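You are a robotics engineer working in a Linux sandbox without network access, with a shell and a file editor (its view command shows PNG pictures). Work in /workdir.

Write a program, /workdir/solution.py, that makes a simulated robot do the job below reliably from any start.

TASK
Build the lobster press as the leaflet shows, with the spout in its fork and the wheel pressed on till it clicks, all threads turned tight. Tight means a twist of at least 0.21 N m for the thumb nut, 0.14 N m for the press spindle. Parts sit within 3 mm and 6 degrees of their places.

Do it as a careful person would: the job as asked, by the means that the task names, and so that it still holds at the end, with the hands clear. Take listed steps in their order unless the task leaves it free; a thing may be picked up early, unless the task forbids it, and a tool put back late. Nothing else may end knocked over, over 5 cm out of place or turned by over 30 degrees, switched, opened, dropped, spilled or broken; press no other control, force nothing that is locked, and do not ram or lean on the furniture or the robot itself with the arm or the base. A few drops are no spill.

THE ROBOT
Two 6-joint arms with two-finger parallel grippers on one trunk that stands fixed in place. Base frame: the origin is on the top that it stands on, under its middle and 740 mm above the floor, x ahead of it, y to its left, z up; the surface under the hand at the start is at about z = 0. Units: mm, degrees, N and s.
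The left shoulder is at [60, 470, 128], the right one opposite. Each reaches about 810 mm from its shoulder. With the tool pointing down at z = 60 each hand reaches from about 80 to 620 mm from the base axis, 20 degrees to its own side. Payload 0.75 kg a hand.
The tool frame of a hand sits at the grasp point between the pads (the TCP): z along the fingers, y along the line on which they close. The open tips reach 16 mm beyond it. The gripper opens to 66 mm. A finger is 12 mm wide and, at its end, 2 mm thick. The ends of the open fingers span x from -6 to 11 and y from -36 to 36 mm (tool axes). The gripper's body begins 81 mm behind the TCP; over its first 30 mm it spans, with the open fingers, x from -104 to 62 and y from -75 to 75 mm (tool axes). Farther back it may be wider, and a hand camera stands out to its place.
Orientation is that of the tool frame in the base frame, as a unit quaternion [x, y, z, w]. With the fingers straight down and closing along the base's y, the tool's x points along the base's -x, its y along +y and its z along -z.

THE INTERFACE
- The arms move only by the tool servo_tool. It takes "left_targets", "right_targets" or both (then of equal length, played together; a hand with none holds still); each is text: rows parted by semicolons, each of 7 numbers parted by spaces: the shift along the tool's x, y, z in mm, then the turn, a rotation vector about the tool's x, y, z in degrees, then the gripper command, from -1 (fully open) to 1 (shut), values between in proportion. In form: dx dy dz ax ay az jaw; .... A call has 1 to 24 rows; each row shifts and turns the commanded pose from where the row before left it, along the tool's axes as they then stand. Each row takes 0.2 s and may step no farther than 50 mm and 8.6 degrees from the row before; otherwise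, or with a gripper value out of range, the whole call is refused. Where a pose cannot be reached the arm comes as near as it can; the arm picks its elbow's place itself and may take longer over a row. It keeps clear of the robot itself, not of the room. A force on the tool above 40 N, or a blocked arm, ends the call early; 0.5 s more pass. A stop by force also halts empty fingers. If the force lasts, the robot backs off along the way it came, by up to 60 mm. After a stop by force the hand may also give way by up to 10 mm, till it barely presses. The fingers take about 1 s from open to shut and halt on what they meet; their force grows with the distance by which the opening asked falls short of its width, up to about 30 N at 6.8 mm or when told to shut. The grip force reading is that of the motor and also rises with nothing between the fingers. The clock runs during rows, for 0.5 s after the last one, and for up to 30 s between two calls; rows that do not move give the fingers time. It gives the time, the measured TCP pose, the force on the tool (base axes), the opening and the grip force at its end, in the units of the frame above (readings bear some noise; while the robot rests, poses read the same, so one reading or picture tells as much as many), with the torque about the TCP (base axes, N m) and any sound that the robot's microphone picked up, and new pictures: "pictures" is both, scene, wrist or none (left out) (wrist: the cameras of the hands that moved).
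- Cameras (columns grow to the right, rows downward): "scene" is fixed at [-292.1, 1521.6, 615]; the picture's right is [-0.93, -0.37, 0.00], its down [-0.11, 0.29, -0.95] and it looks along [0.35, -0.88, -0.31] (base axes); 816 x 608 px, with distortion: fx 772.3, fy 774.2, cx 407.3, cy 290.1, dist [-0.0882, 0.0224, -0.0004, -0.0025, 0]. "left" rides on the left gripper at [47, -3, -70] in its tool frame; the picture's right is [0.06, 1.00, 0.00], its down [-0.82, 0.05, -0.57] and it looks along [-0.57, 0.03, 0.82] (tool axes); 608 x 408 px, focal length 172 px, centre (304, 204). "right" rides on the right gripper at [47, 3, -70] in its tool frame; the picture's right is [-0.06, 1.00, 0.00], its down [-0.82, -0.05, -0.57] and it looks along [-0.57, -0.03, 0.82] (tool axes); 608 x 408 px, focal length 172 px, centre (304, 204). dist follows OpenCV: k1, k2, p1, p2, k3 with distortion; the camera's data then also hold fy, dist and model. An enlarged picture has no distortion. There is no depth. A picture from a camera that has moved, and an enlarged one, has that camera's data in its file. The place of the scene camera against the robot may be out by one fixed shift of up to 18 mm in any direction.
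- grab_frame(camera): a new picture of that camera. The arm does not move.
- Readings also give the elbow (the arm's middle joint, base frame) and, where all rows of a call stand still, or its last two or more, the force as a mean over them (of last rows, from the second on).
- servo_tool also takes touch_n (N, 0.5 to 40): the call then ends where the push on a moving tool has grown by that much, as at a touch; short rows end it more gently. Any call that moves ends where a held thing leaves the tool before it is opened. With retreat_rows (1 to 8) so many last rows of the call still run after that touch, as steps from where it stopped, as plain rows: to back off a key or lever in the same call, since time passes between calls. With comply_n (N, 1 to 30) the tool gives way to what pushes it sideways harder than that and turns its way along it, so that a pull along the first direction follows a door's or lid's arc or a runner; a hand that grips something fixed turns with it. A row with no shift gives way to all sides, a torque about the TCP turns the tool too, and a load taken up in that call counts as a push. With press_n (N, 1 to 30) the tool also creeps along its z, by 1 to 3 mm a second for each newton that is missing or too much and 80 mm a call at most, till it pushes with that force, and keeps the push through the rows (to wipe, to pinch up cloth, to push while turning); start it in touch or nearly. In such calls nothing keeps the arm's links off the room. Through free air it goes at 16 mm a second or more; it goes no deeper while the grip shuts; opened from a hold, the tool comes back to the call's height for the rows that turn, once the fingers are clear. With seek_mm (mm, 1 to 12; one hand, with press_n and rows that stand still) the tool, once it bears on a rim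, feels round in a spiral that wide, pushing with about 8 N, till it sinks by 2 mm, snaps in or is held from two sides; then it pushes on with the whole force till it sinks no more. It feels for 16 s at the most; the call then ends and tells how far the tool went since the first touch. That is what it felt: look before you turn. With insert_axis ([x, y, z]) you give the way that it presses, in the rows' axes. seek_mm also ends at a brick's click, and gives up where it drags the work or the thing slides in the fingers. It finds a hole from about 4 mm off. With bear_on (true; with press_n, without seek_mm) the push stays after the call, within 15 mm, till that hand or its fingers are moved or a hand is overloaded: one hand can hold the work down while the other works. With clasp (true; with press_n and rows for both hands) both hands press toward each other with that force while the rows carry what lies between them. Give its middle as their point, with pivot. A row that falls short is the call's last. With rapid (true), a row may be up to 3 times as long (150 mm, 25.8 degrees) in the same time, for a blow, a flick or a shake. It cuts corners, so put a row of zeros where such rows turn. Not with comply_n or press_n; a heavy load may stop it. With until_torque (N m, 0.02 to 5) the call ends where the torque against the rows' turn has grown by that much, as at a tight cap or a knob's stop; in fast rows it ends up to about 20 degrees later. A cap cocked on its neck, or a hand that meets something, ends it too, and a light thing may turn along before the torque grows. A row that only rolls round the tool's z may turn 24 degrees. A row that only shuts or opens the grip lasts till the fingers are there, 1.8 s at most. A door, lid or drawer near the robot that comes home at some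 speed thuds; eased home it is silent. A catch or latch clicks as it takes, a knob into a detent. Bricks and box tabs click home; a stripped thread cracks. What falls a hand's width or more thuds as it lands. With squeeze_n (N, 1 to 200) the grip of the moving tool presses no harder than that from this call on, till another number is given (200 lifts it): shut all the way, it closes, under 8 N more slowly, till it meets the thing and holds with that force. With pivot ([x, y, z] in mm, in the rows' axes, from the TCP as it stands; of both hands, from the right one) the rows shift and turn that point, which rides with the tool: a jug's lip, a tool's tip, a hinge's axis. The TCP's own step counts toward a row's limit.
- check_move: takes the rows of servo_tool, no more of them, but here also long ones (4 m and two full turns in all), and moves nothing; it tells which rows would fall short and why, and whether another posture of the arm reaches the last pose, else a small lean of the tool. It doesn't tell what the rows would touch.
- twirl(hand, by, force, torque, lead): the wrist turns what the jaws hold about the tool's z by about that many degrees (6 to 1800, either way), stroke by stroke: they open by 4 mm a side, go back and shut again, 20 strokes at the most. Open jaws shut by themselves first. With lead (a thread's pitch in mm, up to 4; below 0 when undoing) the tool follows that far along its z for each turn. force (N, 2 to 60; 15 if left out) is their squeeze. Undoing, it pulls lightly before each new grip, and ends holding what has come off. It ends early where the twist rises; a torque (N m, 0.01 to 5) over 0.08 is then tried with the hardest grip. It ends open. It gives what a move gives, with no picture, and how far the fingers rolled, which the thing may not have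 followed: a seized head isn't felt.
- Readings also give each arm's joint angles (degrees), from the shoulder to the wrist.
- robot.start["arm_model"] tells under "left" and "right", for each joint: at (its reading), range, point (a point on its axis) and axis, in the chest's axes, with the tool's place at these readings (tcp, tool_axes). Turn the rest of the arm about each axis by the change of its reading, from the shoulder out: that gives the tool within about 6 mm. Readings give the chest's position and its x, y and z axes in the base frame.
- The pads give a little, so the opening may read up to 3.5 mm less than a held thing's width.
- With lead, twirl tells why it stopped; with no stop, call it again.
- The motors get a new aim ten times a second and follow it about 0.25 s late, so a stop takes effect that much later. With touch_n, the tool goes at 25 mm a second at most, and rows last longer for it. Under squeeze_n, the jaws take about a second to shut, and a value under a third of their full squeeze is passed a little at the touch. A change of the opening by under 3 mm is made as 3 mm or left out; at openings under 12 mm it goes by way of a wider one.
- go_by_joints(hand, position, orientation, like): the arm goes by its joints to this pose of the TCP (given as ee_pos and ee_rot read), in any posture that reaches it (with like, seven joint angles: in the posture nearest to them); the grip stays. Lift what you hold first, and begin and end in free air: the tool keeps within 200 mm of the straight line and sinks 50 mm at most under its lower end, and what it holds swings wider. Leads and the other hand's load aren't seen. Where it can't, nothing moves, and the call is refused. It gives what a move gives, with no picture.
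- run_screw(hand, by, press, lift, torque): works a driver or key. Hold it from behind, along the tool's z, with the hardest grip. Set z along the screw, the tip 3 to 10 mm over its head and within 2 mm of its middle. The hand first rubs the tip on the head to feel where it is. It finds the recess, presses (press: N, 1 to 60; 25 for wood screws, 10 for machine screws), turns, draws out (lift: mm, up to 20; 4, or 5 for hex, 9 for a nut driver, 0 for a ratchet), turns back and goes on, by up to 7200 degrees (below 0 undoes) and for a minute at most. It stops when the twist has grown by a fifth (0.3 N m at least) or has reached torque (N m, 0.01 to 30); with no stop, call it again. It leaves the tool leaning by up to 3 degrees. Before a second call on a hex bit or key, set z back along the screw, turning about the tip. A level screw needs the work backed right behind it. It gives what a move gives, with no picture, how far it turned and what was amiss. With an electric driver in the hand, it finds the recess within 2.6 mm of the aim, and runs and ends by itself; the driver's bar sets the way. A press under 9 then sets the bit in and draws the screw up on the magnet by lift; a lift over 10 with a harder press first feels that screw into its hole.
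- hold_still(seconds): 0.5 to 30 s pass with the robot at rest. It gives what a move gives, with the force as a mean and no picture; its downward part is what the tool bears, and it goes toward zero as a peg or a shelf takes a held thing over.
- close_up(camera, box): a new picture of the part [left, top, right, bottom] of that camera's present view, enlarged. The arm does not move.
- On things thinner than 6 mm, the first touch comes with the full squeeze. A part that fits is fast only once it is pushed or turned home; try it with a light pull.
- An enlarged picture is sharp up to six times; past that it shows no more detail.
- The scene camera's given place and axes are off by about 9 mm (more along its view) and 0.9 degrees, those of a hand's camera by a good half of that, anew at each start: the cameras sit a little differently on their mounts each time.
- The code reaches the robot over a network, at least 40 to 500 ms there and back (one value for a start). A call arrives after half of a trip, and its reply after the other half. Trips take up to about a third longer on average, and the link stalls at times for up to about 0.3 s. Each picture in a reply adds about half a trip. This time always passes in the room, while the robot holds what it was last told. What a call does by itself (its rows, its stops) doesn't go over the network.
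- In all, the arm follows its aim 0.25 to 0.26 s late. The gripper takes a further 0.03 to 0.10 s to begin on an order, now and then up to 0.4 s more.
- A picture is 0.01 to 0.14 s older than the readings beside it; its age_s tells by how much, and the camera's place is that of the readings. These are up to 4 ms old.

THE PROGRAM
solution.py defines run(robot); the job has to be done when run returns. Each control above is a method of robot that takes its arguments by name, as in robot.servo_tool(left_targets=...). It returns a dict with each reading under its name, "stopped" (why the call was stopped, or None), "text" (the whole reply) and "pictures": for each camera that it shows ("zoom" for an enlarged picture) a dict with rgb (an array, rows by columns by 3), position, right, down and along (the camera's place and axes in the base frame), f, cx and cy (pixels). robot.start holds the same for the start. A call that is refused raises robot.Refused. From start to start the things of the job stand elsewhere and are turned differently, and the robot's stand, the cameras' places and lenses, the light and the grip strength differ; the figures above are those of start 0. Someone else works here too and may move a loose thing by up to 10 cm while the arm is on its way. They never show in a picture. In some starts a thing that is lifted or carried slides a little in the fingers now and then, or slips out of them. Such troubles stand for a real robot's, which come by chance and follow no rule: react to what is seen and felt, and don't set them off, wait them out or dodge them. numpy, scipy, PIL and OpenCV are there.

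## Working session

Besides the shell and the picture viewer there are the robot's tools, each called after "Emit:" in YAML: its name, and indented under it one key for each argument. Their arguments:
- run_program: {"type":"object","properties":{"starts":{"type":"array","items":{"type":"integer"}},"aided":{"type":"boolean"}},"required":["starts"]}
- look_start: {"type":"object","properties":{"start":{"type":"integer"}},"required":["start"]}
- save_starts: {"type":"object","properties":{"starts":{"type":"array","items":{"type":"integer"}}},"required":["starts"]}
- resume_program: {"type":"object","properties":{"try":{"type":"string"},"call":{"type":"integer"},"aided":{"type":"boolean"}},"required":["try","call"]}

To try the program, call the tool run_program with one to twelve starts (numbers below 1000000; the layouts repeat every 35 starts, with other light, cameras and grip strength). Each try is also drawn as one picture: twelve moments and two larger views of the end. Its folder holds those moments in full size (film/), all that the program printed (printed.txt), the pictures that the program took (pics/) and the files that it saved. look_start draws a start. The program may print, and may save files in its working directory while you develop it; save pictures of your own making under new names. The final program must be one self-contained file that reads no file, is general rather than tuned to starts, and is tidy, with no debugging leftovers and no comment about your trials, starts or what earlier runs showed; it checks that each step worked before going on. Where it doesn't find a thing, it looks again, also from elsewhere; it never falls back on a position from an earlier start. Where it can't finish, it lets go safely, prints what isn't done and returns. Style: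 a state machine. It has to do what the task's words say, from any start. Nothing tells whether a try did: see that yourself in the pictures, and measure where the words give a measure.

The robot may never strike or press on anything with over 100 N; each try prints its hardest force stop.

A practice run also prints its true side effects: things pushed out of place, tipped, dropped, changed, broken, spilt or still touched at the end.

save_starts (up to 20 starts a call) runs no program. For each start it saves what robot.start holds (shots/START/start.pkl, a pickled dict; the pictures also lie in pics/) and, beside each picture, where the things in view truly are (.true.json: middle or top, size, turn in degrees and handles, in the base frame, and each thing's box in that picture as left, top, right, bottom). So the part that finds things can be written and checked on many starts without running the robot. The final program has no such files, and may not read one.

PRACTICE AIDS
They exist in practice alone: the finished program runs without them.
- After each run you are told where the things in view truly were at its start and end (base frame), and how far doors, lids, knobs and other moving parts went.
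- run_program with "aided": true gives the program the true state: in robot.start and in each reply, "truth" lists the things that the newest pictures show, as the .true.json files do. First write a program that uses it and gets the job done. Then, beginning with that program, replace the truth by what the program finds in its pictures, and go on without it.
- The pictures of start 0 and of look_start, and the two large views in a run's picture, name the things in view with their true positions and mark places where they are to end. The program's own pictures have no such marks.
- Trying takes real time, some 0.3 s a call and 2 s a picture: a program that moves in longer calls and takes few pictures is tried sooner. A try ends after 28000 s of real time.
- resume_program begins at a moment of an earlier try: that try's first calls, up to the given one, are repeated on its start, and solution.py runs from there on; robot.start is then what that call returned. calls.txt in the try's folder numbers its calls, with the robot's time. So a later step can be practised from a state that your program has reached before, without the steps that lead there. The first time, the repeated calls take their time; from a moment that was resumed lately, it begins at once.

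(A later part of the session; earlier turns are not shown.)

```bash
cd /workdir/dev && cat a_geom.py b_kin.py
```

```text
import numpy as np
import cv2
from scipy.spatial import ConvexHull
from scipy.spatial.transform import Rotation

cv2.setNumThreads(1)
UP = np.array([0.0, 0.0, 1.0])


# ------------------------------------------------------------------ poses

def turn(v):
    """Rotation matrix of a rotation vector (radians)."""
    return cv2.Rodrigues(np.asarray(v, float))[0]


def turn_of(R):
    """Rotation vector (radians) of a rotation matrix."""
    return Rotation.from_matrix(R).as_rotvec()


def about(axis, degrees):
    return turn(unit(axis) * np.radians(degrees))


def unit(v):
    v = np.asarray(v, float)
    return v / np.maximum(np.linalg.norm(v, axis=-1, keepdims=True), 1e-12)


def pose(p=(0, 0, 0), R=None):
    T = np.eye(4)
    T[:3, 3] = p
    if R is not None:
        T[:3, :3] = R
    return T


def upright(p, yaw=0.0):
    return pose(p, about(UP, yaw))


def inverse(T):
    return pose(-T[:3, :3].T @ T[:3, 3], T[:3, :3].T)


def apply(T, points):
    return np.asarray(points, float) @ T[:3, :3].T + T[:3, 3]


def nudged(T, d):
    """T shifted by d[:3] and turned about its own origin by d[3:], both in the outer axes."""
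    return pose(T[:3, 3] + d[:3], turn(d[3:]) @ T[:3, :3])


def gap(A, B):
    """The nudge that takes pose A to pose B."""
    return np.r_[B[:3, 3] - A[:3, 3], turn_of(B[:3, :3] @ A[:3, :3].T)]


def heading(v):
    return float(np.degrees(np.arctan2(v[1], v[0])))


def level(degrees):
    return np.array([np.cos(np.radians(degrees)), np.sin(np.radians(degrees)), 0.0])


def wrap(degrees):
    return (degrees + 180.0) % 360.0 - 180.0


def angle(a, b):
    return float(np.degrees(np.arccos(np.clip(unit(a) @ unit(b), -1, 1))))


def swing(a, b):
    """The least rotation that takes direction a to direction b."""
    return about(np.cross(unit(a), unit(b)) + 1e-12, angle(a, b))


def facing(yaw, lean=0.0):
    """Tool axes with the fingers down, leaning toward yaw, and the camera looking that way."""
    z = level(yaw) * np.sin(np.radians(lean)) - UP * np.cos(np.radians(lean))
    y = np.cross(UP, level(yaw))
    return np.column_stack([np.cross(y, z), y, z])


# ------------------------------------------------------------------ shapes

class Lathe:
    """A turned body. Its profile runs anticlockwise in (radius, height); a third entry marks a sharp ring."""

    def __init__(self, profile, frame=None, step=4.0, outline=True):
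        self.frame = np.eye(4) if frame is None else frame
        self.back = inverse(self.frame)
        rz = np.array([p[:2] for p in profile], float)
        self.a, self.d = rz[:-1], np.diff(rz, axis=0)
        out = unit(self.d[:, ::-1] * [1, -1])
        rings = []
        for i, p in enumerate(profile):
            if len(p) > 2:
                count = int(np.clip(2 * np.pi * p[0] / step + 0.37, 14, 60))
                normal = unit(out[max(i - 1, 0)] + out[min(i, len(out) - 1)])
                rings += [(p[0], p[1], *normal, 2 * np.pi * k / count) for k in range(count)]
        r, z, nr, nz, phi = np.array(rings).reshape(-1, 5).T
        c, s = np.cos(phi), np.sin(phi)
        self.ring = (np.c_[r * c, r * s, z], np.c_[-s, c, 0 * c], np.c_[nr * c, nr * s, nz])
        limbs = []
        for a, d, n in zip(self.a, self.d, out):
            length = np.linalg.norm(d)
            if outline and n[0] > 0.25 and length > 1.4:
                count = int(np.clip(length / step * 1.5 + 0.63, 1, 30))
                limbs += [(*(a + d * (k + 0.5) / count), *n, side) for k in range(count) for side in (-1, 1)]
        self.limbs = np.array(limbs).reshape(-1, 5).T

    def edges(self, eye):
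        """Edge points as seen from the eye: place, normal of the plane of sight, outward normal."""
        e = apply(self.back, eye)
        r, z, nr, nz, side = self.limbs
        cosine = (nr * r + nz * (z - e[2])) / (nr * max(np.hypot(e[0], e[1]), 1e-6))
        phi = np.arctan2(e[1], e[0]) + side * np.arccos(np.clip(cosine, -1, 1))
        c, s = np.cos(phi), np.sin(phi)
        normal = np.c_[nr * c, nr * s, nz]
        points, tangents, outward = self.ring
        sight = np.vstack([unit(np.cross(points - e, tangents)), normal])
        outward = np.vstack([outward, normal * np.where(np.abs(cosine) < 1, 1, -1)[:, None]])
        R = self.frame[:3, :3]
        return apply(self.frame, np.vstack([points, np.c_[r * c, r * s, z]])), sight @ R.T, outward @ R.T

    def hides(self, points, eye):
        """Which points this body hides from the eye."""
        p, e = apply(self.back, points), apply(self.back, eye)
        v = e - p
        tall = np.abs(self.d[:, 1]) > 1e-9
        hidden = np.zeros(len(p), bool)
        with np.errstate(all="ignore"):
            a, d = self.a[~tall], self.d[~tall]
            t = (a[:, 1] - p[:, 2:]) / v[:, 2:]
            s = (np.hypot(p[:, :1] + t * v[:, :1], p[:, 1:2] + t * v[:, 1:2]) - a[:, 0]) / d[:, 0]
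            hidden |= ((t > 0) & (t < 1) & (s >= 0) & (s <= 1)).any(1)
            a, d = self.a[tall], self.d[tall]
            slope = d[:, 0] / d[:, 1]
            r0, r1 = a[:, 0] + slope * (p[:, 2:] - a[:, 1]), slope * v[:, 2:]
            A = (v[:, :2] ** 2).sum(1)[:, None] - r1 * r1
            B = (v[:, :2] * p[:, :2]).sum(1)[:, None] - r0 * r1
            root = np.sqrt(B * B - A * ((p[:, :2] ** 2).sum(1)[:, None] - r0 * r0))
            for t in ((-B - root) / A, (-B + root) / A):
                s = (p[:, 2:] + t * v[:, 2:] - a[:, 1]) / d[:, 1]
                hidden |= ((t > 0) & (t < 1) & (s >= 0) & (s <= 1)).any(1)
        return hidden


class Block:
    """A convex body given by its corners, grown by `rounding`. `keep` picks the edges that show well."""

    def __init__(self, corners, frame=None, step=4.0, keep=None, margin=1.0, rounding=0.0):
        self.points = apply(np.eye(4) if frame is None else frame, corners)
        self.rounding = rounding
        hull = ConvexHull(self.points)
        planes = hull.equations
        found = {}
        for i, (face, neighbours) in enumerate(zip(hull.simplices, hull.neighbors)):
            for k, j in enumerate(neighbours):
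                if j > i and planes[i, :3] @ planes[j, :3] < 0.97:
                    found[tuple(sorted(np.delete(face, k)))] = np.r_[planes[i, :3], planes[j, :3]]
        rows = []
        for (i, j), faces in sorted(found.items()):
            a, b = self.points[i], self.points[j]
            length, along = np.linalg.norm(b - a) - 2 * margin, unit(b - a)
            count = int(np.clip(length / step + 0.63, 0, 40)) if keep is None or keep(along) else 0
            rows += [np.r_[a + along * (margin + length * (k + 0.5) / count), along, faces] for k in range(count)]
        self.creases = np.hsplit(np.array(rows).reshape(-1, 12), 4)
        planes = np.unique(planes.round(6), axis=0)
        self.normals, self.offsets = planes[:, :3], planes[:, 3] - 0.4 * rounding

    def edges(self, eye):
        points, tangents, one, other = self.creases
        sight, outward = unit(np.cross(points - eye, tangents)), unit(one + other)
        if self.rounding:
            rim = (one * (points - eye)).sum(1) * (other * (points - eye)).sum(1) < 0
            sight = sight * np.sign((sight * outward).sum(1))[:, None]
            points = points + np.where(rim[:, None], self.rounding * sight, -outward)
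        return points, sight, outward

    def hides(self, points, eye):
        start = points @ self.normals.T + self.offsets
        rate = (eye @ self.normals.T + self.offsets) - start
        rate = np.where(np.abs(rate) < 1e-9, 1e-9, rate)
        t = -start / rate
        return np.where(rate < 0, t, 0).max(1).clip(0) < np.where(rate > 0, t, 1).min(1).clip(None, 1)


class Torus(Lathe):
    def __init__(self, radius, tube, height):
        ring = np.linspace(0, 2 * np.pi, 13)
        super().__init__(list(zip(radius + tube * np.cos(ring), height + tube * np.sin(ring))), outline=False)
        phi = np.repeat(np.arange(48) * np.pi / 24, 2)
        self.tube, self.side = tube, np.tile([1, -1], 48)[:, None]
        self.core = np.c_[radius * np.cos(phi), radius * np.sin(phi), np.full(96, height)]
        self.tangents = np.c_[-np.sin(phi), np.cos(phi), np.zeros(96)]

    def edges(self, eye):
        normals = unit(np.cross(self.core - eye, self.tangents)) * self.side
        return self.core + self.tube * normals, normals, normals


class Wire:
    """Bare edges that hide nothing; each has its two ends, its outward normal and its number of points."""

    def __init__(self, lines):
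        rows = [np.r_[a + (b - a) * (k + 0.5) / count, unit(b - a), out]
                for a, b, out, count in lines for k in range(count)]
        self.points, self.tangents, self.outward = np.hsplit(np.array(rows), 3)

    def edges(self, eye):
        return self.points, unit(np.cross(self.points - eye, self.tangents)), self.outward

    def hides(self, points, eye):
        return np.zeros(len(points), bool)


def box(x, y, z):
    return [(a, b, c) for a in x for b in y for c in z]


class Model:
    """A thing made of several bodies, in its own frame."""

    def __init__(self, *shapes):
        self.shapes = shapes

    def all_edges(self, eye):
        parts = [s.edges(eye) for s in self.shapes]
        return tuple(np.vstack([p[k] for p in parts]) for k in range(3))

    def hides(self, points, eye):
        hidden = np.zeros(len(points), bool)
        for s in self.shapes:
            hidden[~hidden] = s.hides(points[~hidden], eye)
        return hidden


# ------------------------------------------------------------------ pictures

class View:
    """A picture with the pose of its camera (x right, y down, z along the view)."""

    def __init__(self, picture, camera):
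        self.rgb = np.asarray(picture["rgb"])
        self.f, self.centre = float(picture["f"]), np.array([picture["cx"], picture["cy"]], float) - 0.5
        self.size = np.array(self.rgb.shape[1::-1])
        self.camera = camera
        self.screens = []
        self.tone = cv2.GaussianBlur(np.log(self.rgb.astype(np.float32) + 25.0), (0, 0), 0.8)

    @property
    def eye(self):
        return self.camera[:3, 3]

    def local(self, points):
        return (np.asarray(points, float) - self.eye) @ self.camera[:3, :3]

    def pixels(self, points):
        c = self.local(points)
        return self.centre + self.f * c[..., :2] / np.maximum(c[..., 2:], 1e-3)

    def inside(self, pixels, margin=0):
        return ((pixels > margin) & (pixels < self.size - 1 - margin)).all(-1)

    def rays(self, pixels):
        d = (np.asarray(pixels, float) - self.centre) / self.f
        return np.concatenate([d, np.ones_like(d[..., :1])], -1) @ self.camera[:3, :3].T

    def on_level(self, pixels, z):
        d = self.rays(pixels)
        return self.eye + d * ((z - self.eye[2]) / np.minimum(d[..., 2], -1e-3))[..., None]

    def outline(self, model, T, others=(), whole=False):
        """The model's visible edge points: index, place, pixel and normal; `whole` ignores the frame and fingers."""
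        eye = apply(inverse(T), self.eye)
        points, sight, outward = model.all_edges(eye)
        world = apply(T, points)
        pixels = self.pixels(world)
        index = np.flatnonzero((whole | self.inside(pixels, 3)) & (self.local(world)[:, 2] > 10))
        lifted = points[index] + 0.25 * outward[index]
        shown = ~model.hides(lifted, eye)
        index, lifted = index[shown], apply(T, lifted[shown])
        for other, where in () if whole else (*others, *self.screens):
            if other is not model or where is not T:
                back = inverse(where)
                shown = ~other.hides(apply(back, lifted), apply(back, self.eye))
                index, lifted = index[shown], lifted[shown]
        sight = sight[index] * np.where((sight[index] * outward[index]).sum(1) < 0, -1, 1)[:, None]
        normals = unit((sight @ T[:3, :3].T @ self.camera[:3, :3])[:, :2])
        return index, world[index], pixels[index], normals

    def covered(self, things, shrink=4):
        """A mask of the pixels at which these posed models are in the way."""
        u, v = np.meshgrid(*(np.arange(0.5 * shrink, n, shrink) - 0.5 for n in self.size))
        far = self.eye + 1500 * self.rays(np.c_[u.ravel(), v.ravel()])
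        mask = np.zeros(len(far), bool)
        for model, T in things:
            mask |= model.hides(apply(inverse(T), far), apply(inverse(T), self.eye))
        mask = cv2.dilate(mask.reshape(u.shape).astype(np.uint8), np.ones((3, 3), np.uint8))
        return cv2.resize(mask, tuple(self.size), interpolation=cv2.INTER_NEAREST) > 0

    def sample(self, image, pixels):
        p = np.ascontiguousarray(pixels, np.float32)
        return cv2.remap(image, p, None, cv2.INTER_LINEAR, borderMode=cv2.BORDER_REPLICATE)

    def contrast(self, pixels, normals, reach):
        """Edge strength along each normal, from -reach to reach pixels."""
        steps = np.arange(-reach - 1, reach + 2)
        line = pixels[:, None] + steps[None, :, None] * normals[:, None]
        side = 1.5 * normals[:, None, ::-1] * [1, -1]
        rows = [self.sample(self.tone, line + k * side) for k in (-1, 0, 1)]
        mean = sum(rows) / 3
        across = np.linalg.norm(mean[:, 2:] - mean[:, :-2], axis=-1)
        along = np.linalg.norm(rows[2] - rows[0], axis=-1)[:, 1:-1]
        return np.maximum(across - 0.5 * along, 0)


def nearest_edges(strength, spread):
    """For each row of edge strengths: the offset of the likeliest edge, and a weight for it."""
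    reach = strength.shape[1] // 2
    before, middle, after = strength[:, :-2], strength[:, 1:-1], strength[:, 2:]
    offsets = np.arange(1 - reach, reach)
    merit = np.where((middle >= before) & (middle > after), middle / (middle + 0.08), 0)
    merit = merit * np.sqrt(middle / (middle.max(1, keepdims=True) + 1e-6))
    best = (merit * np.exp(-0.5 * (offsets / spread) ** 2)).argmax(1)
    rows = np.arange(len(best))
    a, b, c = before[rows, best], middle[rows, best], after[rows, best]
    fine = np.clip(0.5 * (a - c) / np.minimum(a - 2 * b + c, -1e-6), -0.5, 0.5)
    return offsets[best] + fine, np.where(b > 0.025, merit[rows, best], 0)


def edge_maps(view):
    """How much each pixel looks like an edge, for eight directions of its normal."""
    if not hasattr(view, "maps"):
        gx, gy = (cv2.Sobel(view.tone, cv2.CV_32F, *d, scale=0.25) for d in ((1, 0), (0, 1)))
        xx, xy, yy = ((a * b).sum(2) for a, b in ((gx, gx), (gx, gy), (gy, gy)))
        size = np.maximum(np.sqrt(xx + yy) - 0.02, 0)
        size, twice = size / (size + 0.06), np.arctan2(2 * xy, xx - yy)
        maps = [size * np.maximum(np.cos(twice - k * np.pi / 4), 0) ** 2 for k in range(8)]
        view.clear = ~view.covered(view.screens)
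        view.maps = {0: [m * view.clear for m in maps]}
    return view.maps


def spread_maps(view, radius):
    maps = edge_maps(view)
    if radius not in maps:
        disc = cv2.getStructuringElement(cv2.MORPH_ELLIPSE, (2 * radius + 1,) * 2)
        wide = [cv2.GaussianBlur(cv2.dilate(m, disc), (0, 0), 0.3 + 0.5 * radius) for m in maps[0]]
        clutter = cv2.blur(sum(wide) / 8, (4 * radius + 5,) * 2)
        maps[radius] = np.array([w - 0.8 * clutter for w in wide], np.float16)
    return maps[radius]


def sweep(view, model, T, shifts, step, most=120):
    """How well the model's edges match the picture at each of these shifts of T, about `step` mm apart."""
    _, points, _, normals = view.outline(model, T, whole=True)
    if len(points) < 12:
        return np.zeros(len(shifts))
    every = np.linspace(0, len(points) - 1, min(most, len(points))).astype(int)
    local, normals = view.local(points[every]).astype(np.float32), normals[every]
    radius = int(np.clip(round(0.5 * step * view.f / np.median(local[:, 2])), 1, 6))
    maps = spread_maps(view, radius)
    bins = np.round(np.arctan2(normals[:, 1], normals[:, 0]) * 8 / np.pi).astype(int) % 8
    c = local[None] + (shifts @ view.camera[:3, :3]).astype(np.float32)[:, None]
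    p = np.rint(view.centre.astype(np.float32) + np.float32(view.f) * c[..., :2] / np.maximum(c[..., 2:], 1))
    x, y = np.clip(p[..., 0], 0, view.size[0] - 1).astype(int), np.clip(p[..., 1], 0, view.size[1] - 1).astype(int)
    seen = view.inside(p) & view.clear[y, x]
    return (maps[bins, y, x].astype(np.float32) * seen).sum(1) / np.maximum(seen.sum(1), 0.7 * len(every))


def lattice(reach, step, u=(1, 0, 0), v=(0, 1, 0)):
    """Shifts in a square of the plane of u and v."""
    a = np.arange(-round(reach / step), round(reach / step) + 1) * step
    return (a[:, None, None] * np.array(u, float) + a[None, :, None] * np.array(v, float)).reshape(-1, 3)


class Fit:
    """A fitted pose, the share of the model's edges found at it, and what the edges tell about it."""

    def __init__(self, T, share, count, information, pull):
        self.T, self.share, self.count, self.information, self.pull = T, share, count, information, pull


def belief(shift, tilt, yaw=None, height=None):
    """Information matrix of a pose known to these spreads (mm and degrees)."""
    spreads = [shift, shift, shift if height is None else height,
               *np.radians([tilt, tilt, tilt if yaw is None else yaw])]
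    return np.diag(np.array(spreads) ** -2.0)


def measure(view, model, T, others, spread):
    """Edge points, how each one's pixel moves with it, and where and how clearly the picture has its edge."""
    _, points, pixels, normals = view.outline(model, T, others)
    if len(points) < 4:
        return np.zeros((0, 3)), np.zeros((0, 3)), np.zeros(0), np.zeros(0)
    miss, weight = nearest_edges(view.contrast(pixels, normals, int(2.5 * spread) + 2), spread)
    c = view.local(points)
    slope = np.c_[normals, -(normals * c[:, :2]).sum(1) / c[:, 2]] * (view.f / c[:, 2:])
    return points, slope @ view.camera[:3, :3].T, miss, weight


def lever(points, slope, origin):
    """How the pixels move with a nudge about this origin."""
    return np.c_[slope, np.cross(points - origin, slope)]


def robust_step(J, miss, weight, spread, prior, pull):
    """The step that best explains the misses while outliers lose their weight, and its information."""
    d = np.zeros(J.shape[1])
    for _ in range(6):
        w = weight / (1 + ((miss - J @ d) / (0.6 * spread)) ** 2) ** 2 / (1.0 + 0.25 * spread ** 2)
        information = J.T @ (J * w[:, None])
        d = np.linalg.solve(information + prior, J.T @ (w * miss) + prior @ pull)
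    return d, information


def refine(views, model, T, prior, others=(), spreads=(6, 4, 2.5, 1.5, 1.2), expected=None):
    """Pull the model's pose onto the edges in the pictures; spreads are the search widths in pixels."""
    expected = T if expected is None else expected
    for spread in spreads:
        points, slope, miss, weight = (np.concatenate(a) for a in
                                       zip(*(measure(view, model, T, others, spread) for view in views)))
        if len(miss) < 4:
            return Fit(T, 0.0, 0, np.zeros((6, 6)), np.zeros(6))
        J = lever(points, slope, T[:3, 3])
        d, information = robust_step(J, miss, weight, spread, prior, gap(T, expected))
        T = nudged(T, d)
    share = float(np.mean((np.abs(miss - J @ d) < 1.3) & (weight > 0.15)))
    return Fit(T, share, len(miss), information, prior @ gap(expected, T))


def search(view, model, poses, shifts, step, prior, others=(), keep=3):
    """Tries each pose at each shift, refines the likeliest few and gives the fit that holds best."""
    scores = [sweep(view, model, T, shifts, step) for T in poses]
    fits = []
    for k in np.argsort([-s.max() for s in scores])[:keep]:
        T = pose(poses[k][:3, 3] + shifts[scores[k].argmax()], poses[k][:3, :3])
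        width = np.clip(step * view.f / max(view.local(T[:3, 3])[2], 30), 3, 12)
        fits.append(refine([view], model, T, prior, others, np.geomspace(width, 1.2, 6)))
    return max(fits, key=lambda fit: fit.share * min(fit.count, 0.6 * max(f.count for f in fits)))
from a_geom import *


# ------------------------------------------------------------------ kinematics

def spun(axis, a):
    """Rotation matrices about one of the three axes, for an array of angles in radians."""
    i, j = (axis + 1) % 3, (axis + 2) % 3
    R = np.zeros(np.shape(a) + (3, 3))
    R[..., axis, axis] = 1
    R[..., i, i] = R[..., j, j] = np.cos(a)
    R[..., j, i], R[..., i, j] = np.sin(a), -np.sin(a)
    return R


class Linkage:
    """Waist, shoulder, elbow, forearm roll, wrist pitch and roll of one arm; angles in radians."""

    JOINTS = [0, 1, 3, 4, 5, 6]
    WAIST = np.radians(77)

    def __init__(self, model, chest):
        points = np.array(model["point"])[self.JOINTS] + chest
        self.shoulder = points[1]
        mirror = np.sign(model["axis"][0][2])
        self.signs = np.array([mirror, 1, 1, mirror, 1, mirror])
        self.limits = np.sort(np.radians(model["range"])[self.JOINTS] * self.signs[:, None])
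        self.limits[0] = np.clip(self.limits[0], -self.WAIST, self.WAIST)
        self.upper, self.fore = np.linalg.norm(points[2] - points[1]), np.linalg.norm(points[4] - points[2])
        self.hand = np.linalg.norm(model["tcp"] + chest - points[4])
        self.first = self.angles(model["at"])
        rise = points[2] - points[1]
        self.bend = np.arctan2(rise @ level(np.degrees(self.first[0])), rise[2]) - self.first[1]

    def angles(self, reading):
        return np.radians(reading)[self.JOINTS] * self.signs

    def chain(self, q):
        """The elbow's place, the wrist's place and the tool's pose."""
        q = np.moveaxis(np.asarray(q, float), -1, 0)
        waist = spun(2, q[0])
        elbow = self.shoulder + self.upper * (waist @ spun(1, q[1] + self.bend))[..., 2]
        forearm = waist @ spun(1, q[1] + q[2])
        wrist = elbow + self.fore * forearm[..., 2]
        T = np.zeros(q.shape[1:] + (4, 4))
        T[..., :3, :3] = forearm @ spun(2, q[3]) @ spun(1, q[4]) @ spun(2, q[5])
        T[..., :3, 3], T[..., 3, 3] = wrist + self.hand * T[..., :3, 2], 1
        return elbow, wrist, T

    def forward(self, q):
        return self.chain(q)[2]

    def jacobian(self, q):
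        T = self.forward(q)
        return np.column_stack([gap(T, other) for other in self.forward(q + 1e-5 * np.eye(6))]) / 1e-5

    def solve(self, T):
        """The joint angles, elbow up, that come nearest to these tool poses."""
        w = T[..., :3, 3] - self.hand * T[..., :3, 2] - self.shoulder
        waist, far = np.arctan2(w[..., 1], w[..., 0]), np.linalg.norm(w, axis=-1)
        fold = np.arccos(np.clip((far ** 2 - self.upper ** 2 - self.fore ** 2) / (2 * self.upper * self.fore), -1, 1))
        upper = np.arccos(w[..., 2] / far) - np.arctan2(self.fore * np.sin(fold), self.upper + self.fore * np.cos(fold))
        R = np.swapaxes(spun(2, waist) @ spun(1, upper + fold), -1, -2) @ T[..., :3, :3]
        return np.stack([waist, upper - self.bend, fold + self.bend, np.arctan2(R[..., 1, 2], R[..., 0, 2]),
                         np.arccos(np.clip(R[..., 2, 2], -1, 1)), np.arctan2(R[..., 2, 1], -R[..., 2, 0])], -1)

    def strain(self, q):
        """A cost for postures near a joint's end, a straight elbow or a straight wrist; infinite beyond them."""
        room = np.degrees(np.minimum(q - self.limits[:, 0], self.limits[:, 1] - q))
        room[..., 2] = np.minimum(room[..., 2], 2.0 * (np.degrees(q[..., 2] - self.bend) - 8))
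        room[..., 3] = np.minimum(room[..., 3], 125 - np.degrees(np.abs(q[..., 3])))
        room[..., 4] = np.minimum(room[..., 4], np.degrees(q[..., 4]) - 8)
        cost = (np.maximum(1 - room / [12, 20, 50, 50, 25, 25], 0) ** 2).sum(-1)
        return np.where(room.min(-1) < 4, np.inf, cost)
```

```bash
cd /workdir/dev && cat c_arm.py d_parts.py e_room.py
```

```text
from b_kin import *


# ------------------------------------------------------------------ the hands

def finger_edges(width):
    """The edges of the fingers that the hand's camera sees sharply, in tool axes."""
    lines = []
    for side in (-1, 1):
        ends = [((8.8, -0.07, 16), (-0.75, -0.07, 16), (0, 0, 1), 8),
                ((-0.75, -0.07, 16), (-22.7, 6.06, -43.8), (-1, 0, 0), 30),
                ((8.8, 2, 16), (16, 16.9, -18.8), (1, 0, 0), 20)]
        lines += [(*(np.add([a, b], (0, width / 2, 0)) * (1, side, 1)), out, count) for a, b, out, count in ends]
    return Model(Wire(lines))


def finger_screen(width):
    """What the fingers and their rail hide from the hand's camera, in tool axes."""
    tip = box((-1.4, 9.4), (-0.6, 2.5), (16.6,)) + box((-27,), (6.2, 26), (-54,)) + box((18.5,), (4.5, 22), (-30,))
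    root = box((18,), (4.5, 22), (-30,)) + box((31.5,), (6, 27.5), (-48, -60)) + box((-26, 22), (7, 29), (-55, -80))
    blocks = [np.add(corners, (0, width / 2, 0)) * (1, side, 1)
              for side in (-1, 1) for corners in (tip + box((18,), (7, 26), (-60,)), root)]
    return Model(*(Block(b, step=99) for b in blocks + [box((-30, 30), (-76, 76), (-110, -79))]))


def camera_of(picture):
    axes = np.column_stack([picture["right"], picture["down"], picture["along"]])
    return pose(picture["position"], Rotation.from_matrix(axes).as_matrix())


def between(A, B, step=8.0, degrees=3.0):
    """Poses on the straight way from A to B, without A."""
    d = gap(A, B)
    count = int(max(np.linalg.norm(d[:3]) / step, np.degrees(np.linalg.norm(d[3:])) / degrees)) + 1
    return np.array([nudged(A, d * (k + 1) / count) for k in range(count)])


def shifted(T, shift):
    return pose(T[:3, 3] + shift, T[:3, :3])


class Arm:
    """One arm with its gripper and camera. Its poses are true ones: the readings plus the joints' offsets."""

    PLAY = np.radians([0.14, 0.66, 0.44, 0.18, 0.2, 0.24])

    def __init__(self, robot, name):
        self.robot, self.name = robot, name
        self.linkage = Linkage(robot.start["arm_model"][name], np.array(robot.start["chest position"]))
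        self.read = self.aim = self.linkage.first
        self.offsets = np.zeros(6)
        self.jaw, self.load = -1.0, None
        self.lens = {key: robot.start["pictures"][name][key] for key in ("f", "cx", "cy")}
        self.told_mount = inverse(self.linkage.forward(self.read)) @ camera_of(robot.start["pictures"][name])
        self.mount = self.told_mount
        self.note(robot.start)

    @property
    def joints(self):
        return self.read + self.offsets

    @property
    def tool(self):
        return self.linkage.forward(self.joints)

    def note(self, reply):
        name = self.name
        tool = pose(reply[name + "_ee_pos"], Rotation.from_quat(reply[name + "_ee_rot"]).as_matrix())
        q = self.linkage.angles(reply[name + "_joint angles"])
        J = self.linkage.jacobian(q) * np.array([1, 1, 1, 700, 700, 700])[:, None]
        miss = gap(self.linkage.forward(q), tool) * [1, 1, 1, 700, 700, 700]
        self.read = q + np.linalg.solve(J.T @ J + 200.0 ** 2 * np.eye(6), J.T @ miss)
        self.width = reply[name + "_gripper_width"]
        self.force = np.array(reply.get(name + "_mean force") or reply[name + "_contact_force"])
        self.torque = np.array(reply[name + "_wrist_torque"])
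        self.reply = reply

    def paced(self, path, speed):
        """Picks joint angles for rows of about `speed` mm, with gentle ends, from a closely spaced path."""
        path = np.vstack([self.joints, path])
        poses = self.linkage.forward(path)
        steps = np.array([gap(a, b) for a, b in zip(poses, poses[1:])])
        cost = np.maximum(np.linalg.norm(steps[:, :3], axis=1) / speed,
                          np.degrees(np.linalg.norm(steps[:, 3:], axis=1)) / 8.0)
        rows = np.r_[0, np.cumsum(cost + 1e-6)]
        ease = [0.5] if rows[-1] > 1.5 else []
        lengths = np.r_[ease, np.ones(int(np.ceil(rows[-1] - 2 * sum(ease)))), ease]
        at = np.cumsum(lengths) / lengths.sum() * rows[-1]
        return np.column_stack([np.interp(at, rows, joint) for joint in path.T])

    def aims(self, path):
        """Commands that take the joints along the path: each leads its joint by the play that friction leaves."""
        path, lead, aims = path - self.offsets, np.zeros(6), []
        for q, step in zip(path, np.diff(path, axis=0, prepend=[self.read])):
            rate = np.clip(step * len(path) / np.radians(0.1), -1, 1)
            lead = rate + 0.6 * lead * (1 - np.abs(rate))
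            aims.append(q + self.PLAY * lead)
        return np.array(aims)

    def play(self, aims, jaws=None, **options):
        """Sends rows through these commanded joint angles; gives the reason of a stop, or None."""
        targets = zip(self.linkage.forward(aims), [self.jaw] * len(aims) if jaws is None else jaws)
        poses, jaws = [self.linkage.forward(self.aim)], []
        for T, jaw in targets:
            way = between(poses[-1], T, 49.5, 8.5)
            poses, jaws = poses + list(way), jaws + [jaw] * len(way)
        for first in range(0, len(jaws), 24):
            rows = []
            for a, b, jaw in zip(poses[first:], poses[first + 1:first + 25], jaws[first:]):
                step = inverse(a) @ b
                rows.append(" ".join(f"{v:.4f}" for v in (*step[:3, 3], *np.degrees(turn_of(step[:3, :3])), jaw)))
            reply = self.robot.servo_tool(**{self.name + "_targets": ";".join(rows)}, **options)
            self.note(reply)
            self.jaw, self.aim = jaws[first + len(rows) - 1], self.linkage.solve(poses[first + len(rows)])
            stop = reply["stopped"] or next((s for s in reply["text"].split("\n") if "out of reach" in s), None)
            if stop:
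                self.aim = self.aim_after_stop(poses[first:first + 25], stop)
                return stop
        return None

    def aim_after_stop(self, poses, reason):
        if "on the row's line" not in reason:
            return self.read
        way = np.vstack([between(a, b, 0.3) for a, b in zip(poses, poses[1:])])
        miss = np.linalg.norm(way[:, :3, 3] - self.linkage.forward(self.read)[:3, 3], axis=1)
        return self.linkage.solve(way[miss.argmin()])

    def follow(self, path, speed=46.0, free=True, **options):
        """Moves along closely spaced joint angles. In free air, what is left over tells where the command lies."""
        aims, expected = self.aims(self.paced(path, speed)), self.read
        for aim in aims:
            expected = np.clip(expected, aim - self.PLAY, aim + self.PLAY)
        stop = self.play(aims, **options)
        if free and not stop:
            far = np.abs(path[-1] - path[0]).max() > 0.1
            self.aim = self.aim + (0.8 if far else 0.55) * np.clip(self.read - expected, -0.02, 0.02)
        return stop

    def go(self, T, speed=30.0, **options):
        """Moves straight to a pose."""
        return self.follow(self.linkage.solve(between(self.tool, T)), speed, **options)

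    def settle(self, T, within=0.7, point=(0, 0, 0), tries=4):
        """Corrects the pose till this point of the tool lies within so many mm of its place, sideways above all."""
        for _ in range(tries):
            miss = apply(T, point) - apply(self.tool, point)
            if np.linalg.norm(miss * [1, 1, 0.4]) < within and np.linalg.norm(gap(self.tool, T)[3:]) < 0.012:
                return
            self.go(T)

    def grip(self, width, rows=1, **options):
        """Opens or shuts the fingers to a width while the arm stands still."""
        self.play([self.aim] * rows, [1 - width / 33.0] * rows, **options)

    def window(self, points, margin=6.0):
        """The part of the camera's picture that holds these points, in the picture's own proportions."""
        c = apply(inverse(self.tool @ self.mount), points)
        half = np.array([self.lens["cx"], self.lens["cy"]])
        pixels = np.clip(half + self.lens["f"] * c[:, :2] / np.maximum(c[:, 2:], 5), 0, 2 * half)
        low, high = pixels.min(0) - margin, pixels.max(0) + margin
        size = half * np.clip(((high - low) / (2 * half)).max(), 0.2, 1)
        middle = np.clip((low + high) / 2, size, 2 * half - size)
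        return [int(round(v)) for v in (*(middle - size), *(middle + size))]

    def look(self, points=None):
        """A new picture from the hand's camera, enlarged on these points."""
        if points is None:
            return self.view(self.robot.grab_frame(camera=self.name)["pictures"][self.name])
        return self.view(self.robot.close_up(camera=self.name, box=self.window(points))["pictures"]["zoom"])

    def view(self, picture):
        read = self.linkage.solve(camera_of(picture) @ inverse(self.told_mount))
        view = View(picture, None)
        view.arm, view.read, view.fingers = self, read, finger_screen(self.width)
        return self.place(view)

    def place(self, view):
        """Sets where the view's camera and fingers were, by what is now known of the arm."""
        view.tool = self.linkage.forward(view.read + self.offsets)
        view.camera, view.screens = view.tool @ self.mount, [(view.fingers, view.tool)]
        return view
from c_arm import *


# ------------------------------------------------------------------ the parts

SHARP = True
PLATE_TOP, ROD_SPAN, ROD_TOP = 20.0, 85.0, 184.0
TRAY_FLOOR = 4.0
BRASS, STEEL = (0.35, 9), (-0.42, 0.3)


class Solid:
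    """Something to keep clear of: a box with three half sizes, or with two, a rectangle swept round a circle."""

    def __init__(self, centre, half, R=None, circle=0.0):
        self.frame, self.half, self.circle = pose(centre, R), np.array(half, float), circle
        self.back = inverse(self.frame)

    def distance(self, points):
        p = apply(self.back, points)
        if len(self.half) == 2:
            p = np.stack([np.hypot(p[..., 0], p[..., 1]) - self.circle, p[..., 2]], -1)
        out = np.abs(p) - self.half
        return np.linalg.norm(np.maximum(out, 0), axis=-1) + np.minimum(out.max(-1), 0)

    def skin(self):
        axes = [np.linspace(-h, h, int(h / 10) + 2) for h in self.half]
        if len(axes) == 3:
            return apply(self.frame, box(*axes))
        radius = self.circle + self.half[0]
        ring = [radius * level(a) for a in np.linspace(0, 360, 4 * int(radius / 16 + 2), endpoint=False)]
        return apply(self.frame, [p + z * UP for p in ring for z in axes[1]])


def drum(radius, low, high, x=0.0, y=0.0):
    return Solid((x, y, (low + high) / 2), (radius, (high - low) / 2))


def tube(inner, outer, low, high):
    return Solid((0, 0, (low + high) / 2), ((outer - inner) / 2, (high - low) / 2), circle=(outer + inner) / 2)


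def cuboid(x, y, z):
    ranges = np.array([x, y, z], float)
    return Solid(ranges.mean(1), np.abs(ranges[:, 1] - ranges[:, 0]) / 2)


class Kind:
    """A kind of thing: how it looks, what room it takes, and after how many degrees of turn it is like itself."""

    def __init__(self, name, shapes, solids, warmth=(-9, 9), period=0):
        self.name, self.model, self.solids, self.warmth, self.period = name, Model(*shapes), solids, warmth, period
        self.skin = np.vstack([s.skin() for s in solids])
        self.corners = np.array(box(*zip(self.skin.min(0), self.skin.max(0))))
        self.middle = self.corners.mean(0)
        self.size = np.linalg.norm(self.skin - self.middle, axis=1).max()

    def rests(self, tilts):
        """Poses at all headings in which the thing lies on the origin, tipped over by these angles."""
        poses = []
        for tilt in tilts:
            R = about((0, 1, 0), tilt)
            T = pose(-R @ self.middle * [1, 1, 0] - UP * (self.skin @ R[2]).min(), R)
            span = 360 if tilt % 180 else self.period
            count = int(np.radians(span) * self.size / 8) + 1
            poses += [upright((0, 0, 0), span * k / count) @ T for k in range(count)]
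        return poses


def gable(frame, length, thickness, shoulder, height, ridge):
    """A lug with a chamfered top."""
    corners = box((-thickness, thickness), (-length, length), (0, shoulder))
    return Block(corners + box((-ridge, ridge), (1.7 - length, length - 1.7), (height,)), frame, step=3)


def base_kind():
    plate = Block(box((-106.5, 106.5), (-62.5, 62.5), (4, PLATE_TOP - 3)), step=6, margin=3, rounding=3)
    lugs = [gable(upright(level(a) * 50.8 + UP * PLATE_TOP, a), 8, 3.65, 7, 10.3, 2) for a in (45, 135, 218, -38)]
    fork = [gable(pose((x, -56, PLATE_TOP)), 6, 3, 17, 20, 1.3) for x in (-10.5, 10.5)]
    rod = [(3.9, PLATE_TOP, SHARP), (3.9, 170, SHARP), (3.9, ROD_TOP - 2.4), (2.9, ROD_TOP, SHARP), (0, ROD_TOP)]
    ends = (-ROD_SPAN, ROD_SPAN)
    solids = [cuboid((-110, 110), (-66, 66), (0, PLATE_TOP)), tube(47, 56, 0, 31), cuboid((-14, 14), (-62, -50), (0, 40))]
    return Kind("base", [plate, *lugs, *fork, *(Lathe(rod, pose((x, 0, 0))) for x in ends)],
                solids + [drum(4, 0, ROD_TOP, x) for x in ends], period=360)


def pot_kind():
    body = Lathe([(0, 0), (46, 0, SHARP), (46, 62, SHARP), (43.1, 62, SHARP), (43.1, 3), (0, 3)])
    handle = Block(box((-3.7, 3.7), (44, 71), (44.8, 57.6)), margin=1, step=2.5, rounding=2)
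    spout = Lathe([(5.7, 46), (5.7, 68), (0, 68)], pose((0, 0, 16), about((1, 0, 0), 90)))
    solids = [tube(43, 46, 0, 62), cuboid((-6, 6), (46, 73), (43, 60)), cuboid((-6, 6), (-84, -46), (6, 22))]
    return Kind("pot", [body, handle, spout], solids, BRASS, 360)


def basket_kind():
    body = Lathe([(0, 0), (41.5, 0, SHARP), (41.5, 84, SHARP), (38.3, 84, SHARP), (38.3, 50), (0, 50)])
    return Kind("basket", [body], [tube(38.3, 41.5, 0, 84), drum(39, 0, 60)])


def plunger_kind():
    body = Lathe([(0, 0), (37, 0, SHARP), (37, 4, SHARP), (11, 8, SHARP), (11, 41.6, SHARP), (0, 41.6)])
    return Kind("plunger", [body], [drum(37, 0, 7), drum(11, 0, 42)], STEEL)


def column_kind():
    foot = [(4.4, 1.6, SHARP), (6, 0, SHARP), (12.5, 0, SHARP), (12.5, 8, SHARP), (8.5, 11), (10.8, 16), (8.7, 21),
            (9.6, 44)]
    head = [(p[0], 135 - p[1], *p[2:]) for p in foot[::-1]]
    return Kind("column", [Lathe(foot + [(9.9, 67.5)] + head + [foot[0][:2]])], [drum(12.5, 0, 135)], BRASS)


def yoke_kind():
    def boss(x, radius, height, bore, mouth):
        return Lathe([(bore, 1.5), (mouth, 0, SHARP), (radius, 0, SHARP), (radius, height, SHARP),
                      (mouth, height, SHARP), (bore, height - 1.5, SHARP), (bore, 1.5)], pose((x, 0, 0)), step=3)

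    ends = (-ROD_SPAN, ROD_SPAN)
    bars = [Block(box((15 * s, 76 * s), (-8.5, 8.5), (0.8, 13.4)), margin=3, keep=lambda a: abs(a[0]) > 0.5)
            for s in (-1, 1)]
    bosses = [boss(0, 19.8, 22, 6.4, 8), *(boss(x, 14, 14, 4.5, 6) for x in ends)]
    solids = [drum(19.8, 0, 22), cuboid(ends, (-8.5, 8.5), (0, 14)), *(drum(14, 0, 14, x) for x in ends)]
    return Kind("yoke", bosses + bars, solids, STEEL, 180)


def nut_kind():
    dome = [(11.6 * np.cos(a), 14 + 14 * np.sin(a)) for a in np.radians(np.arange(10, 91, 10))]
    body = Lathe([(0, 0), (13.6, 0, SHARP), (13.6, 14, SHARP), (11.6, 14, SHARP), *dome], step=2.5)
    return Kind("nut", [body], [drum(14, 0, 14), drum(11, 14, 28)], BRASS)


def spindle_kind():
    body = Lathe([(0, 0), (4, 0, SHARP), (5, 1), (5, 36), (5.8, 37), (5.8, 47.5), (14, 47.5, SHARP), (15, 48.5),
                  (15, 66), (14, 67, SHARP), (3.7, 67), (3.7, 79), (2.7, 80, SHARP), (0, 80)], step=2.5)
    return Kind("spindle", [body], [drum(6, 0, 48), drum(15, 47.5, 67), drum(4, 67, 80)], STEEL)


def wheel_kind():
    hub = Lathe([(0, 0), (11.8, 0, SHARP), (11.8, 28.5), (11, 29.3, SHARP), (0, 29.3)], step=3)
    spokes = [Lathe([(2.6, 11.8), (2.6, 36)], pose((0, 0, 15), about(UP, a) @ about((0, 1, 0), 90)))
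              for a in range(0, 360, 60)]
    return Kind("wheel", [hub, Torus(40, 4, 15), *spokes], [drum(12, 0, 30), drum(46, 11, 19)], BRASS, 60)


def tray_kind(name, period, shapes=(), solids=()):
    corners = np.array([(125, 135, 13), (-125, 135, 13), (-125, -135, 13), (125, -135, 13)])
    sides = list(zip(corners, np.roll(corners, -1, 0)))
    rim = Wire([(a + 0.06 * (b - a), b + 0.06 * (a - b), unit(np.cross(b - a, UP)), 25) for a, b in sides])
    walls = [Solid((a + b) / 2 * (0.985, 0.985, 0.55), np.abs(b - a) / 2 + (2.5, 2.5, 7)) for a, b in sides]
    return Kind(name, [rim, *shapes], [cuboid((-124, 124), (-134, 134), (0, TRAY_FLOOR)), *walls, *solids],
                period=period)


def drainer_kind():
    rests = [((x - 4, x + 4), (-17, 27), (TRAY_FLOOR, 14)) for x in (-50, 50)]
    socket = Lathe([(12.5, TRAY_FLOOR), (12.5, 34, SHARP), (5.5, 34, SHARP), (5.5, 20)], pose((75, 90, 0)))
    return tray_kind("drainer", 360, [socket, *(Block(box(*r), keep=lambda a: abs(a[1]) > 0.5) for r in rests)],
                     [*(cuboid(*r) for r in rests), drum(12.5, 0, 34, 75, 90), *(drum(4, 0, 60, x, 90) for x in (-75, 0))])


def leaflet_kind():
    board = [(x, y + dy, z) for x in (-210, 210) for y, z in ((-95, 2), (36, 265)) for dy in (0, 1)]
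    foot = Block(box((-210, 210), (-90, 96), (0, 2)), keep=lambda a: False)
    slab = Solid((0, -12, 124), (210, 20, 147), about((1, 0, 0), -26.5))
    return Kind("leaflet", [Block(board, step=10), foot], [slab, cuboid((-210, 210), (-10, 96), (0, 130))], period=360)


TRAY, DRAINER, LEAFLET = tray_kind("tray", 180), drainer_kind(), leaflet_kind()
BASE, POT, BASKET, PLUNGER, COLUMN = base_kind(), pot_kind(), basket_kind(), plunger_kind(), column_kind()
YOKE, NUT, SPINDLE, WHEEL = yoke_kind(), nut_kind(), spindle_kind(), wheel_kind()


class Group:
    """Several things seen as one model in a given frame."""

    def __init__(self, things, frame):
        self.members = [(thing.kind.model, inverse(frame) @ thing.T) for thing in things]

    def all_edges(self, eye):
        parts = []
        for model, T in self.members:
            points, sight, outward = model.all_edges(apply(inverse(T), eye))
            parts.append((apply(T, points), sight @ T[:3, :3].T, outward @ T[:3, :3].T))
        return tuple(np.vstack(column) for column in zip(*parts))

    def hides(self, points, eye):
        hidden = np.zeros(len(points), bool)
        for model, T in self.members:
            hidden[~hidden] = model.hides(apply(inverse(T), points[~hidden]), apply(inverse(T), eye))
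        return hidden


class Thing:
    """A thing in the room, at its pose."""

    def __init__(self, kind, T):
        self.kind, self.T = kind, T

    @property
    def middle(self):
        return apply(self.T, self.kind.middle)

    @property
    def skin(self):
        return apply(self.T, self.kind.skin)

    @property
    def bounds(self):
        corners = apply(self.T, self.kind.corners)
        return corners.min(0), corners.max(0)

    def distance(self, points):
        local = apply(inverse(self.T), points)
        return np.min([solid.distance(local) for solid in self.kind.solids], axis=0)
from d_parts import *


# ------------------------------------------------------------------ keeping clear

class Trouble(Exception):
    """A step cannot go on as planned."""


def hand_balls(width):
    """Balls (x, y, z, radius in tool axes) that together hold the hand."""
    finger = [(14, (1, 4, 7), 1.7), (9, (0, 4, 7.5), 2.3), (2, (-2.5, 3, 8.5), 3.4), (-7, (-4, 3, 9), 5),
              (-19, (-7, 2, 10), 6.8), (-33, (-10, 2, 13), 8.5), (-50, (-14, 3, 20), 11), (-68, (-14, 2, 18), 12)]
    balls = [(x, side * (width / 2 + 0.1 * (16 - z) + r - 0.4), z, r)
             for side in (-1, 1) for z, xs, r in finger for x in xs]
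    balls += [(x, y, -95, 19) for x in (-14, 14) for y in (-60, -36, -12, 12, 36, 60)]
    balls += [(x, 0, -116, 29) for x in (-78, -50)] + [(-93, y, z, 14) for y in (-14, 14) for z in (-103, -129)]
    balls += [(51, 0, -73, 14), (38, 0, -80, 14)] + [(0, 0, z, 42) for z in (-135, -168, -200)]
    return np.array(balls)


def arm_balls(arm):
    """A few large balls, in the room's axes, that together hold an arm's forearm and hand."""
    elbow, wrist, tool = arm.linkage.chain(arm.joints)
    hand = np.array([(0, 0, -25, 55), (0, 0, -90, 85), (-65, 0, -115, 50), (0, 0, -160, 55)])
    return np.vstack([np.c_[apply(tool, hand[:, :3]), hand[:, 3]], np.c_[np.linspace(wrist, elbow, 6), [50] * 6]])


class Room:
    """The things on the counter, and ways for the arms among them."""

    def __init__(self, arms):
        stands = [drum(75, 0, 150, *arm.linkage.shoulder[:2]) for arm in arms] + [drum(50, 0, 400, 10)]
        walls = [cuboid((730, 760), (-600, 600), (0, 700)), cuboid((-100, 740), (-625, -595), (0, 700))]
        self.arms, self.things = arms, [Thing(Kind("room", [], stands + walls), np.eye(4))]

    def gaps(self, arm, joints, width=None, skip=(), load=None):
        """For each posture, how far each ball of the arm and each point of a load (in tool axes) is from everything."""
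        elbow, wrist, tool = arm.linkage.chain(joints)
        balls = hand_balls(arm.width if width is None else width)
        if load is not None:
            balls = np.vstack([balls, np.c_[load, np.zeros(len(load))]])
        points = balls[:, :3] @ np.swapaxes(tool[:, :3, :3], 1, 2) + tool[:, None, :3, 3]
        forearm = wrist[:, None] + np.linspace(0.15, 1, 6)[:, None] * (elbow - wrist)[:, None]
        corner = arm.linkage.shoulder + arm.linkage.upper * (spun(2, joints[:, 0]) @ spun(1, joints[:, 1]))[..., 2]
        points, radii = np.concatenate([points, forearm, corner[:, None]], 1), np.r_[balls[:, 3], [38] * 6, 22]
        gaps = np.minimum(points[..., 2] - radii, 40)
        radii = np.broadcast_to(radii, gaps.shape)
        for thing in self.things:
            near = ((points + radii[..., None] > thing.bounds[0] - 40)
                    & (points - radii[..., None] < thing.bounds[1] + 40)).all(-1)
            if thing not in skip and near.any():
                gaps[near] = np.minimum(gaps[near], thing.distance(points[near]) - radii[near])
        for other in self.arms:
            if other is not arm and np.abs(points[..., 1] - other.tool[1, 3]).min() < 280:
                for *centre, radius in arm_balls(other):
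                    gaps = np.minimum(gaps, np.linalg.norm(points - centre, axis=-1) - radii - radius)
        return gaps

    def clearance(self, arm, joints, width=None, skip=(), load=None):
        return self.gaps(arm, joints, width, skip, load).min(1)

    def way(self, arm, T):
        """Joint angles for a way to this pose: up, across and down, as low as keeps well clear."""
        linkage, ends = arm.linkage, (arm.tool, T)
        skip, load = ((arm.load.thing,), apply(arm.load.T, arm.load.thing.kind.skin)) if arm.load else ((), None)
        wanted = min(24.0, *(self.clearance(arm, linkage.solve(np.array(ends)), None, skip, load) - 1.5))
        best = (-np.inf, None)
        for height in np.arange(min(E[2, 3] for E in ends), 440, 35):
            up, down = (linkage.solve(between(E, raised(linkage, E, height))) for E in ends)
            count = int(np.abs(down[-1] - up[-1]).max() / 0.02) + 2
            path = np.vstack([up, np.linspace(up[-1], down[-1], count), down[::-1], linkage.solve(T)])
            clear = self.clearance(arm, path[::2], None, skip, load).min()
            if np.abs(np.diff(path, axis=0)).max() < 0.5:
                best = max(best, (clear, path), key=lambda option: option[0])
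            if best[0] >= wanted:
                break
        if best[0] < min(wanted, 5.0):
            raise Trouble(f"the {arm.name} arm finds no clear way")
        return best[1]

    def travel(self, arm, T, speed=46.0):
        stop = arm.follow(self.way(arm, T), speed)
        if stop:
            raise Trouble(f"the {arm.name} arm was stopped on its way: {stop}")

    def vantage(self, arm, point, distance, yaw=0.0, lean=10.0, roll=0.0):
        """A free pose, as like the given one as can be, from which the camera sees the point beyond the fingers.

        The yaw counts from the line between the arm's shoulder and the point.
        """
        outward = heading(point - arm.linkage.shoulder)
        options = [(y, t, r, d) for y in (0, -20, 20, -45, 45) for t in (0, 10, -10, 22, 35, 50)
                   for r in (0, -30, 30) for d in (0, 40, 90)]
        axes = np.array([facing(outward + yaw + y, lean + t) @ about(UP, roll + r) for y, t, r, _ in options])
        poses = np.array([pose(point - R @ (arm.mount[:3, 3] + UP * (distance + option[3])), R)
                          for R, option in zip(axes, options)])
        joints = arm.linkage.solve(poses)
        cost = arm.linkage.strain(joints) + (np.abs(options) / [60, 30, 90, 80]).sum(1)
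        for k in np.argsort(cost)[:np.isfinite(cost).sum()]:
            if self.clearance(arm, joints[k:k + 1])[0] > 30:
                return poses[k]
        return None


def raised(linkage, T, height):
    """The pose lifted to at least this height, and drawn toward the shoulder as far as the reach asks."""
    rise = max(height - T[2, 3], 0.0)
    wrist = T[:3, 3] - linkage.hand * T[:3, 2] - linkage.shoulder
    reach = max(0.96 * (linkage.upper + linkage.fore), np.linalg.norm(wrist))
    beyond = np.hypot(*wrist[:2]) - np.sqrt(max(reach ** 2 - (wrist[2] + rise) ** 2, 150.0 ** 2))
    return shifted(T, UP * rise - level(heading(wrist)) * max(beyond, 0.0))
```

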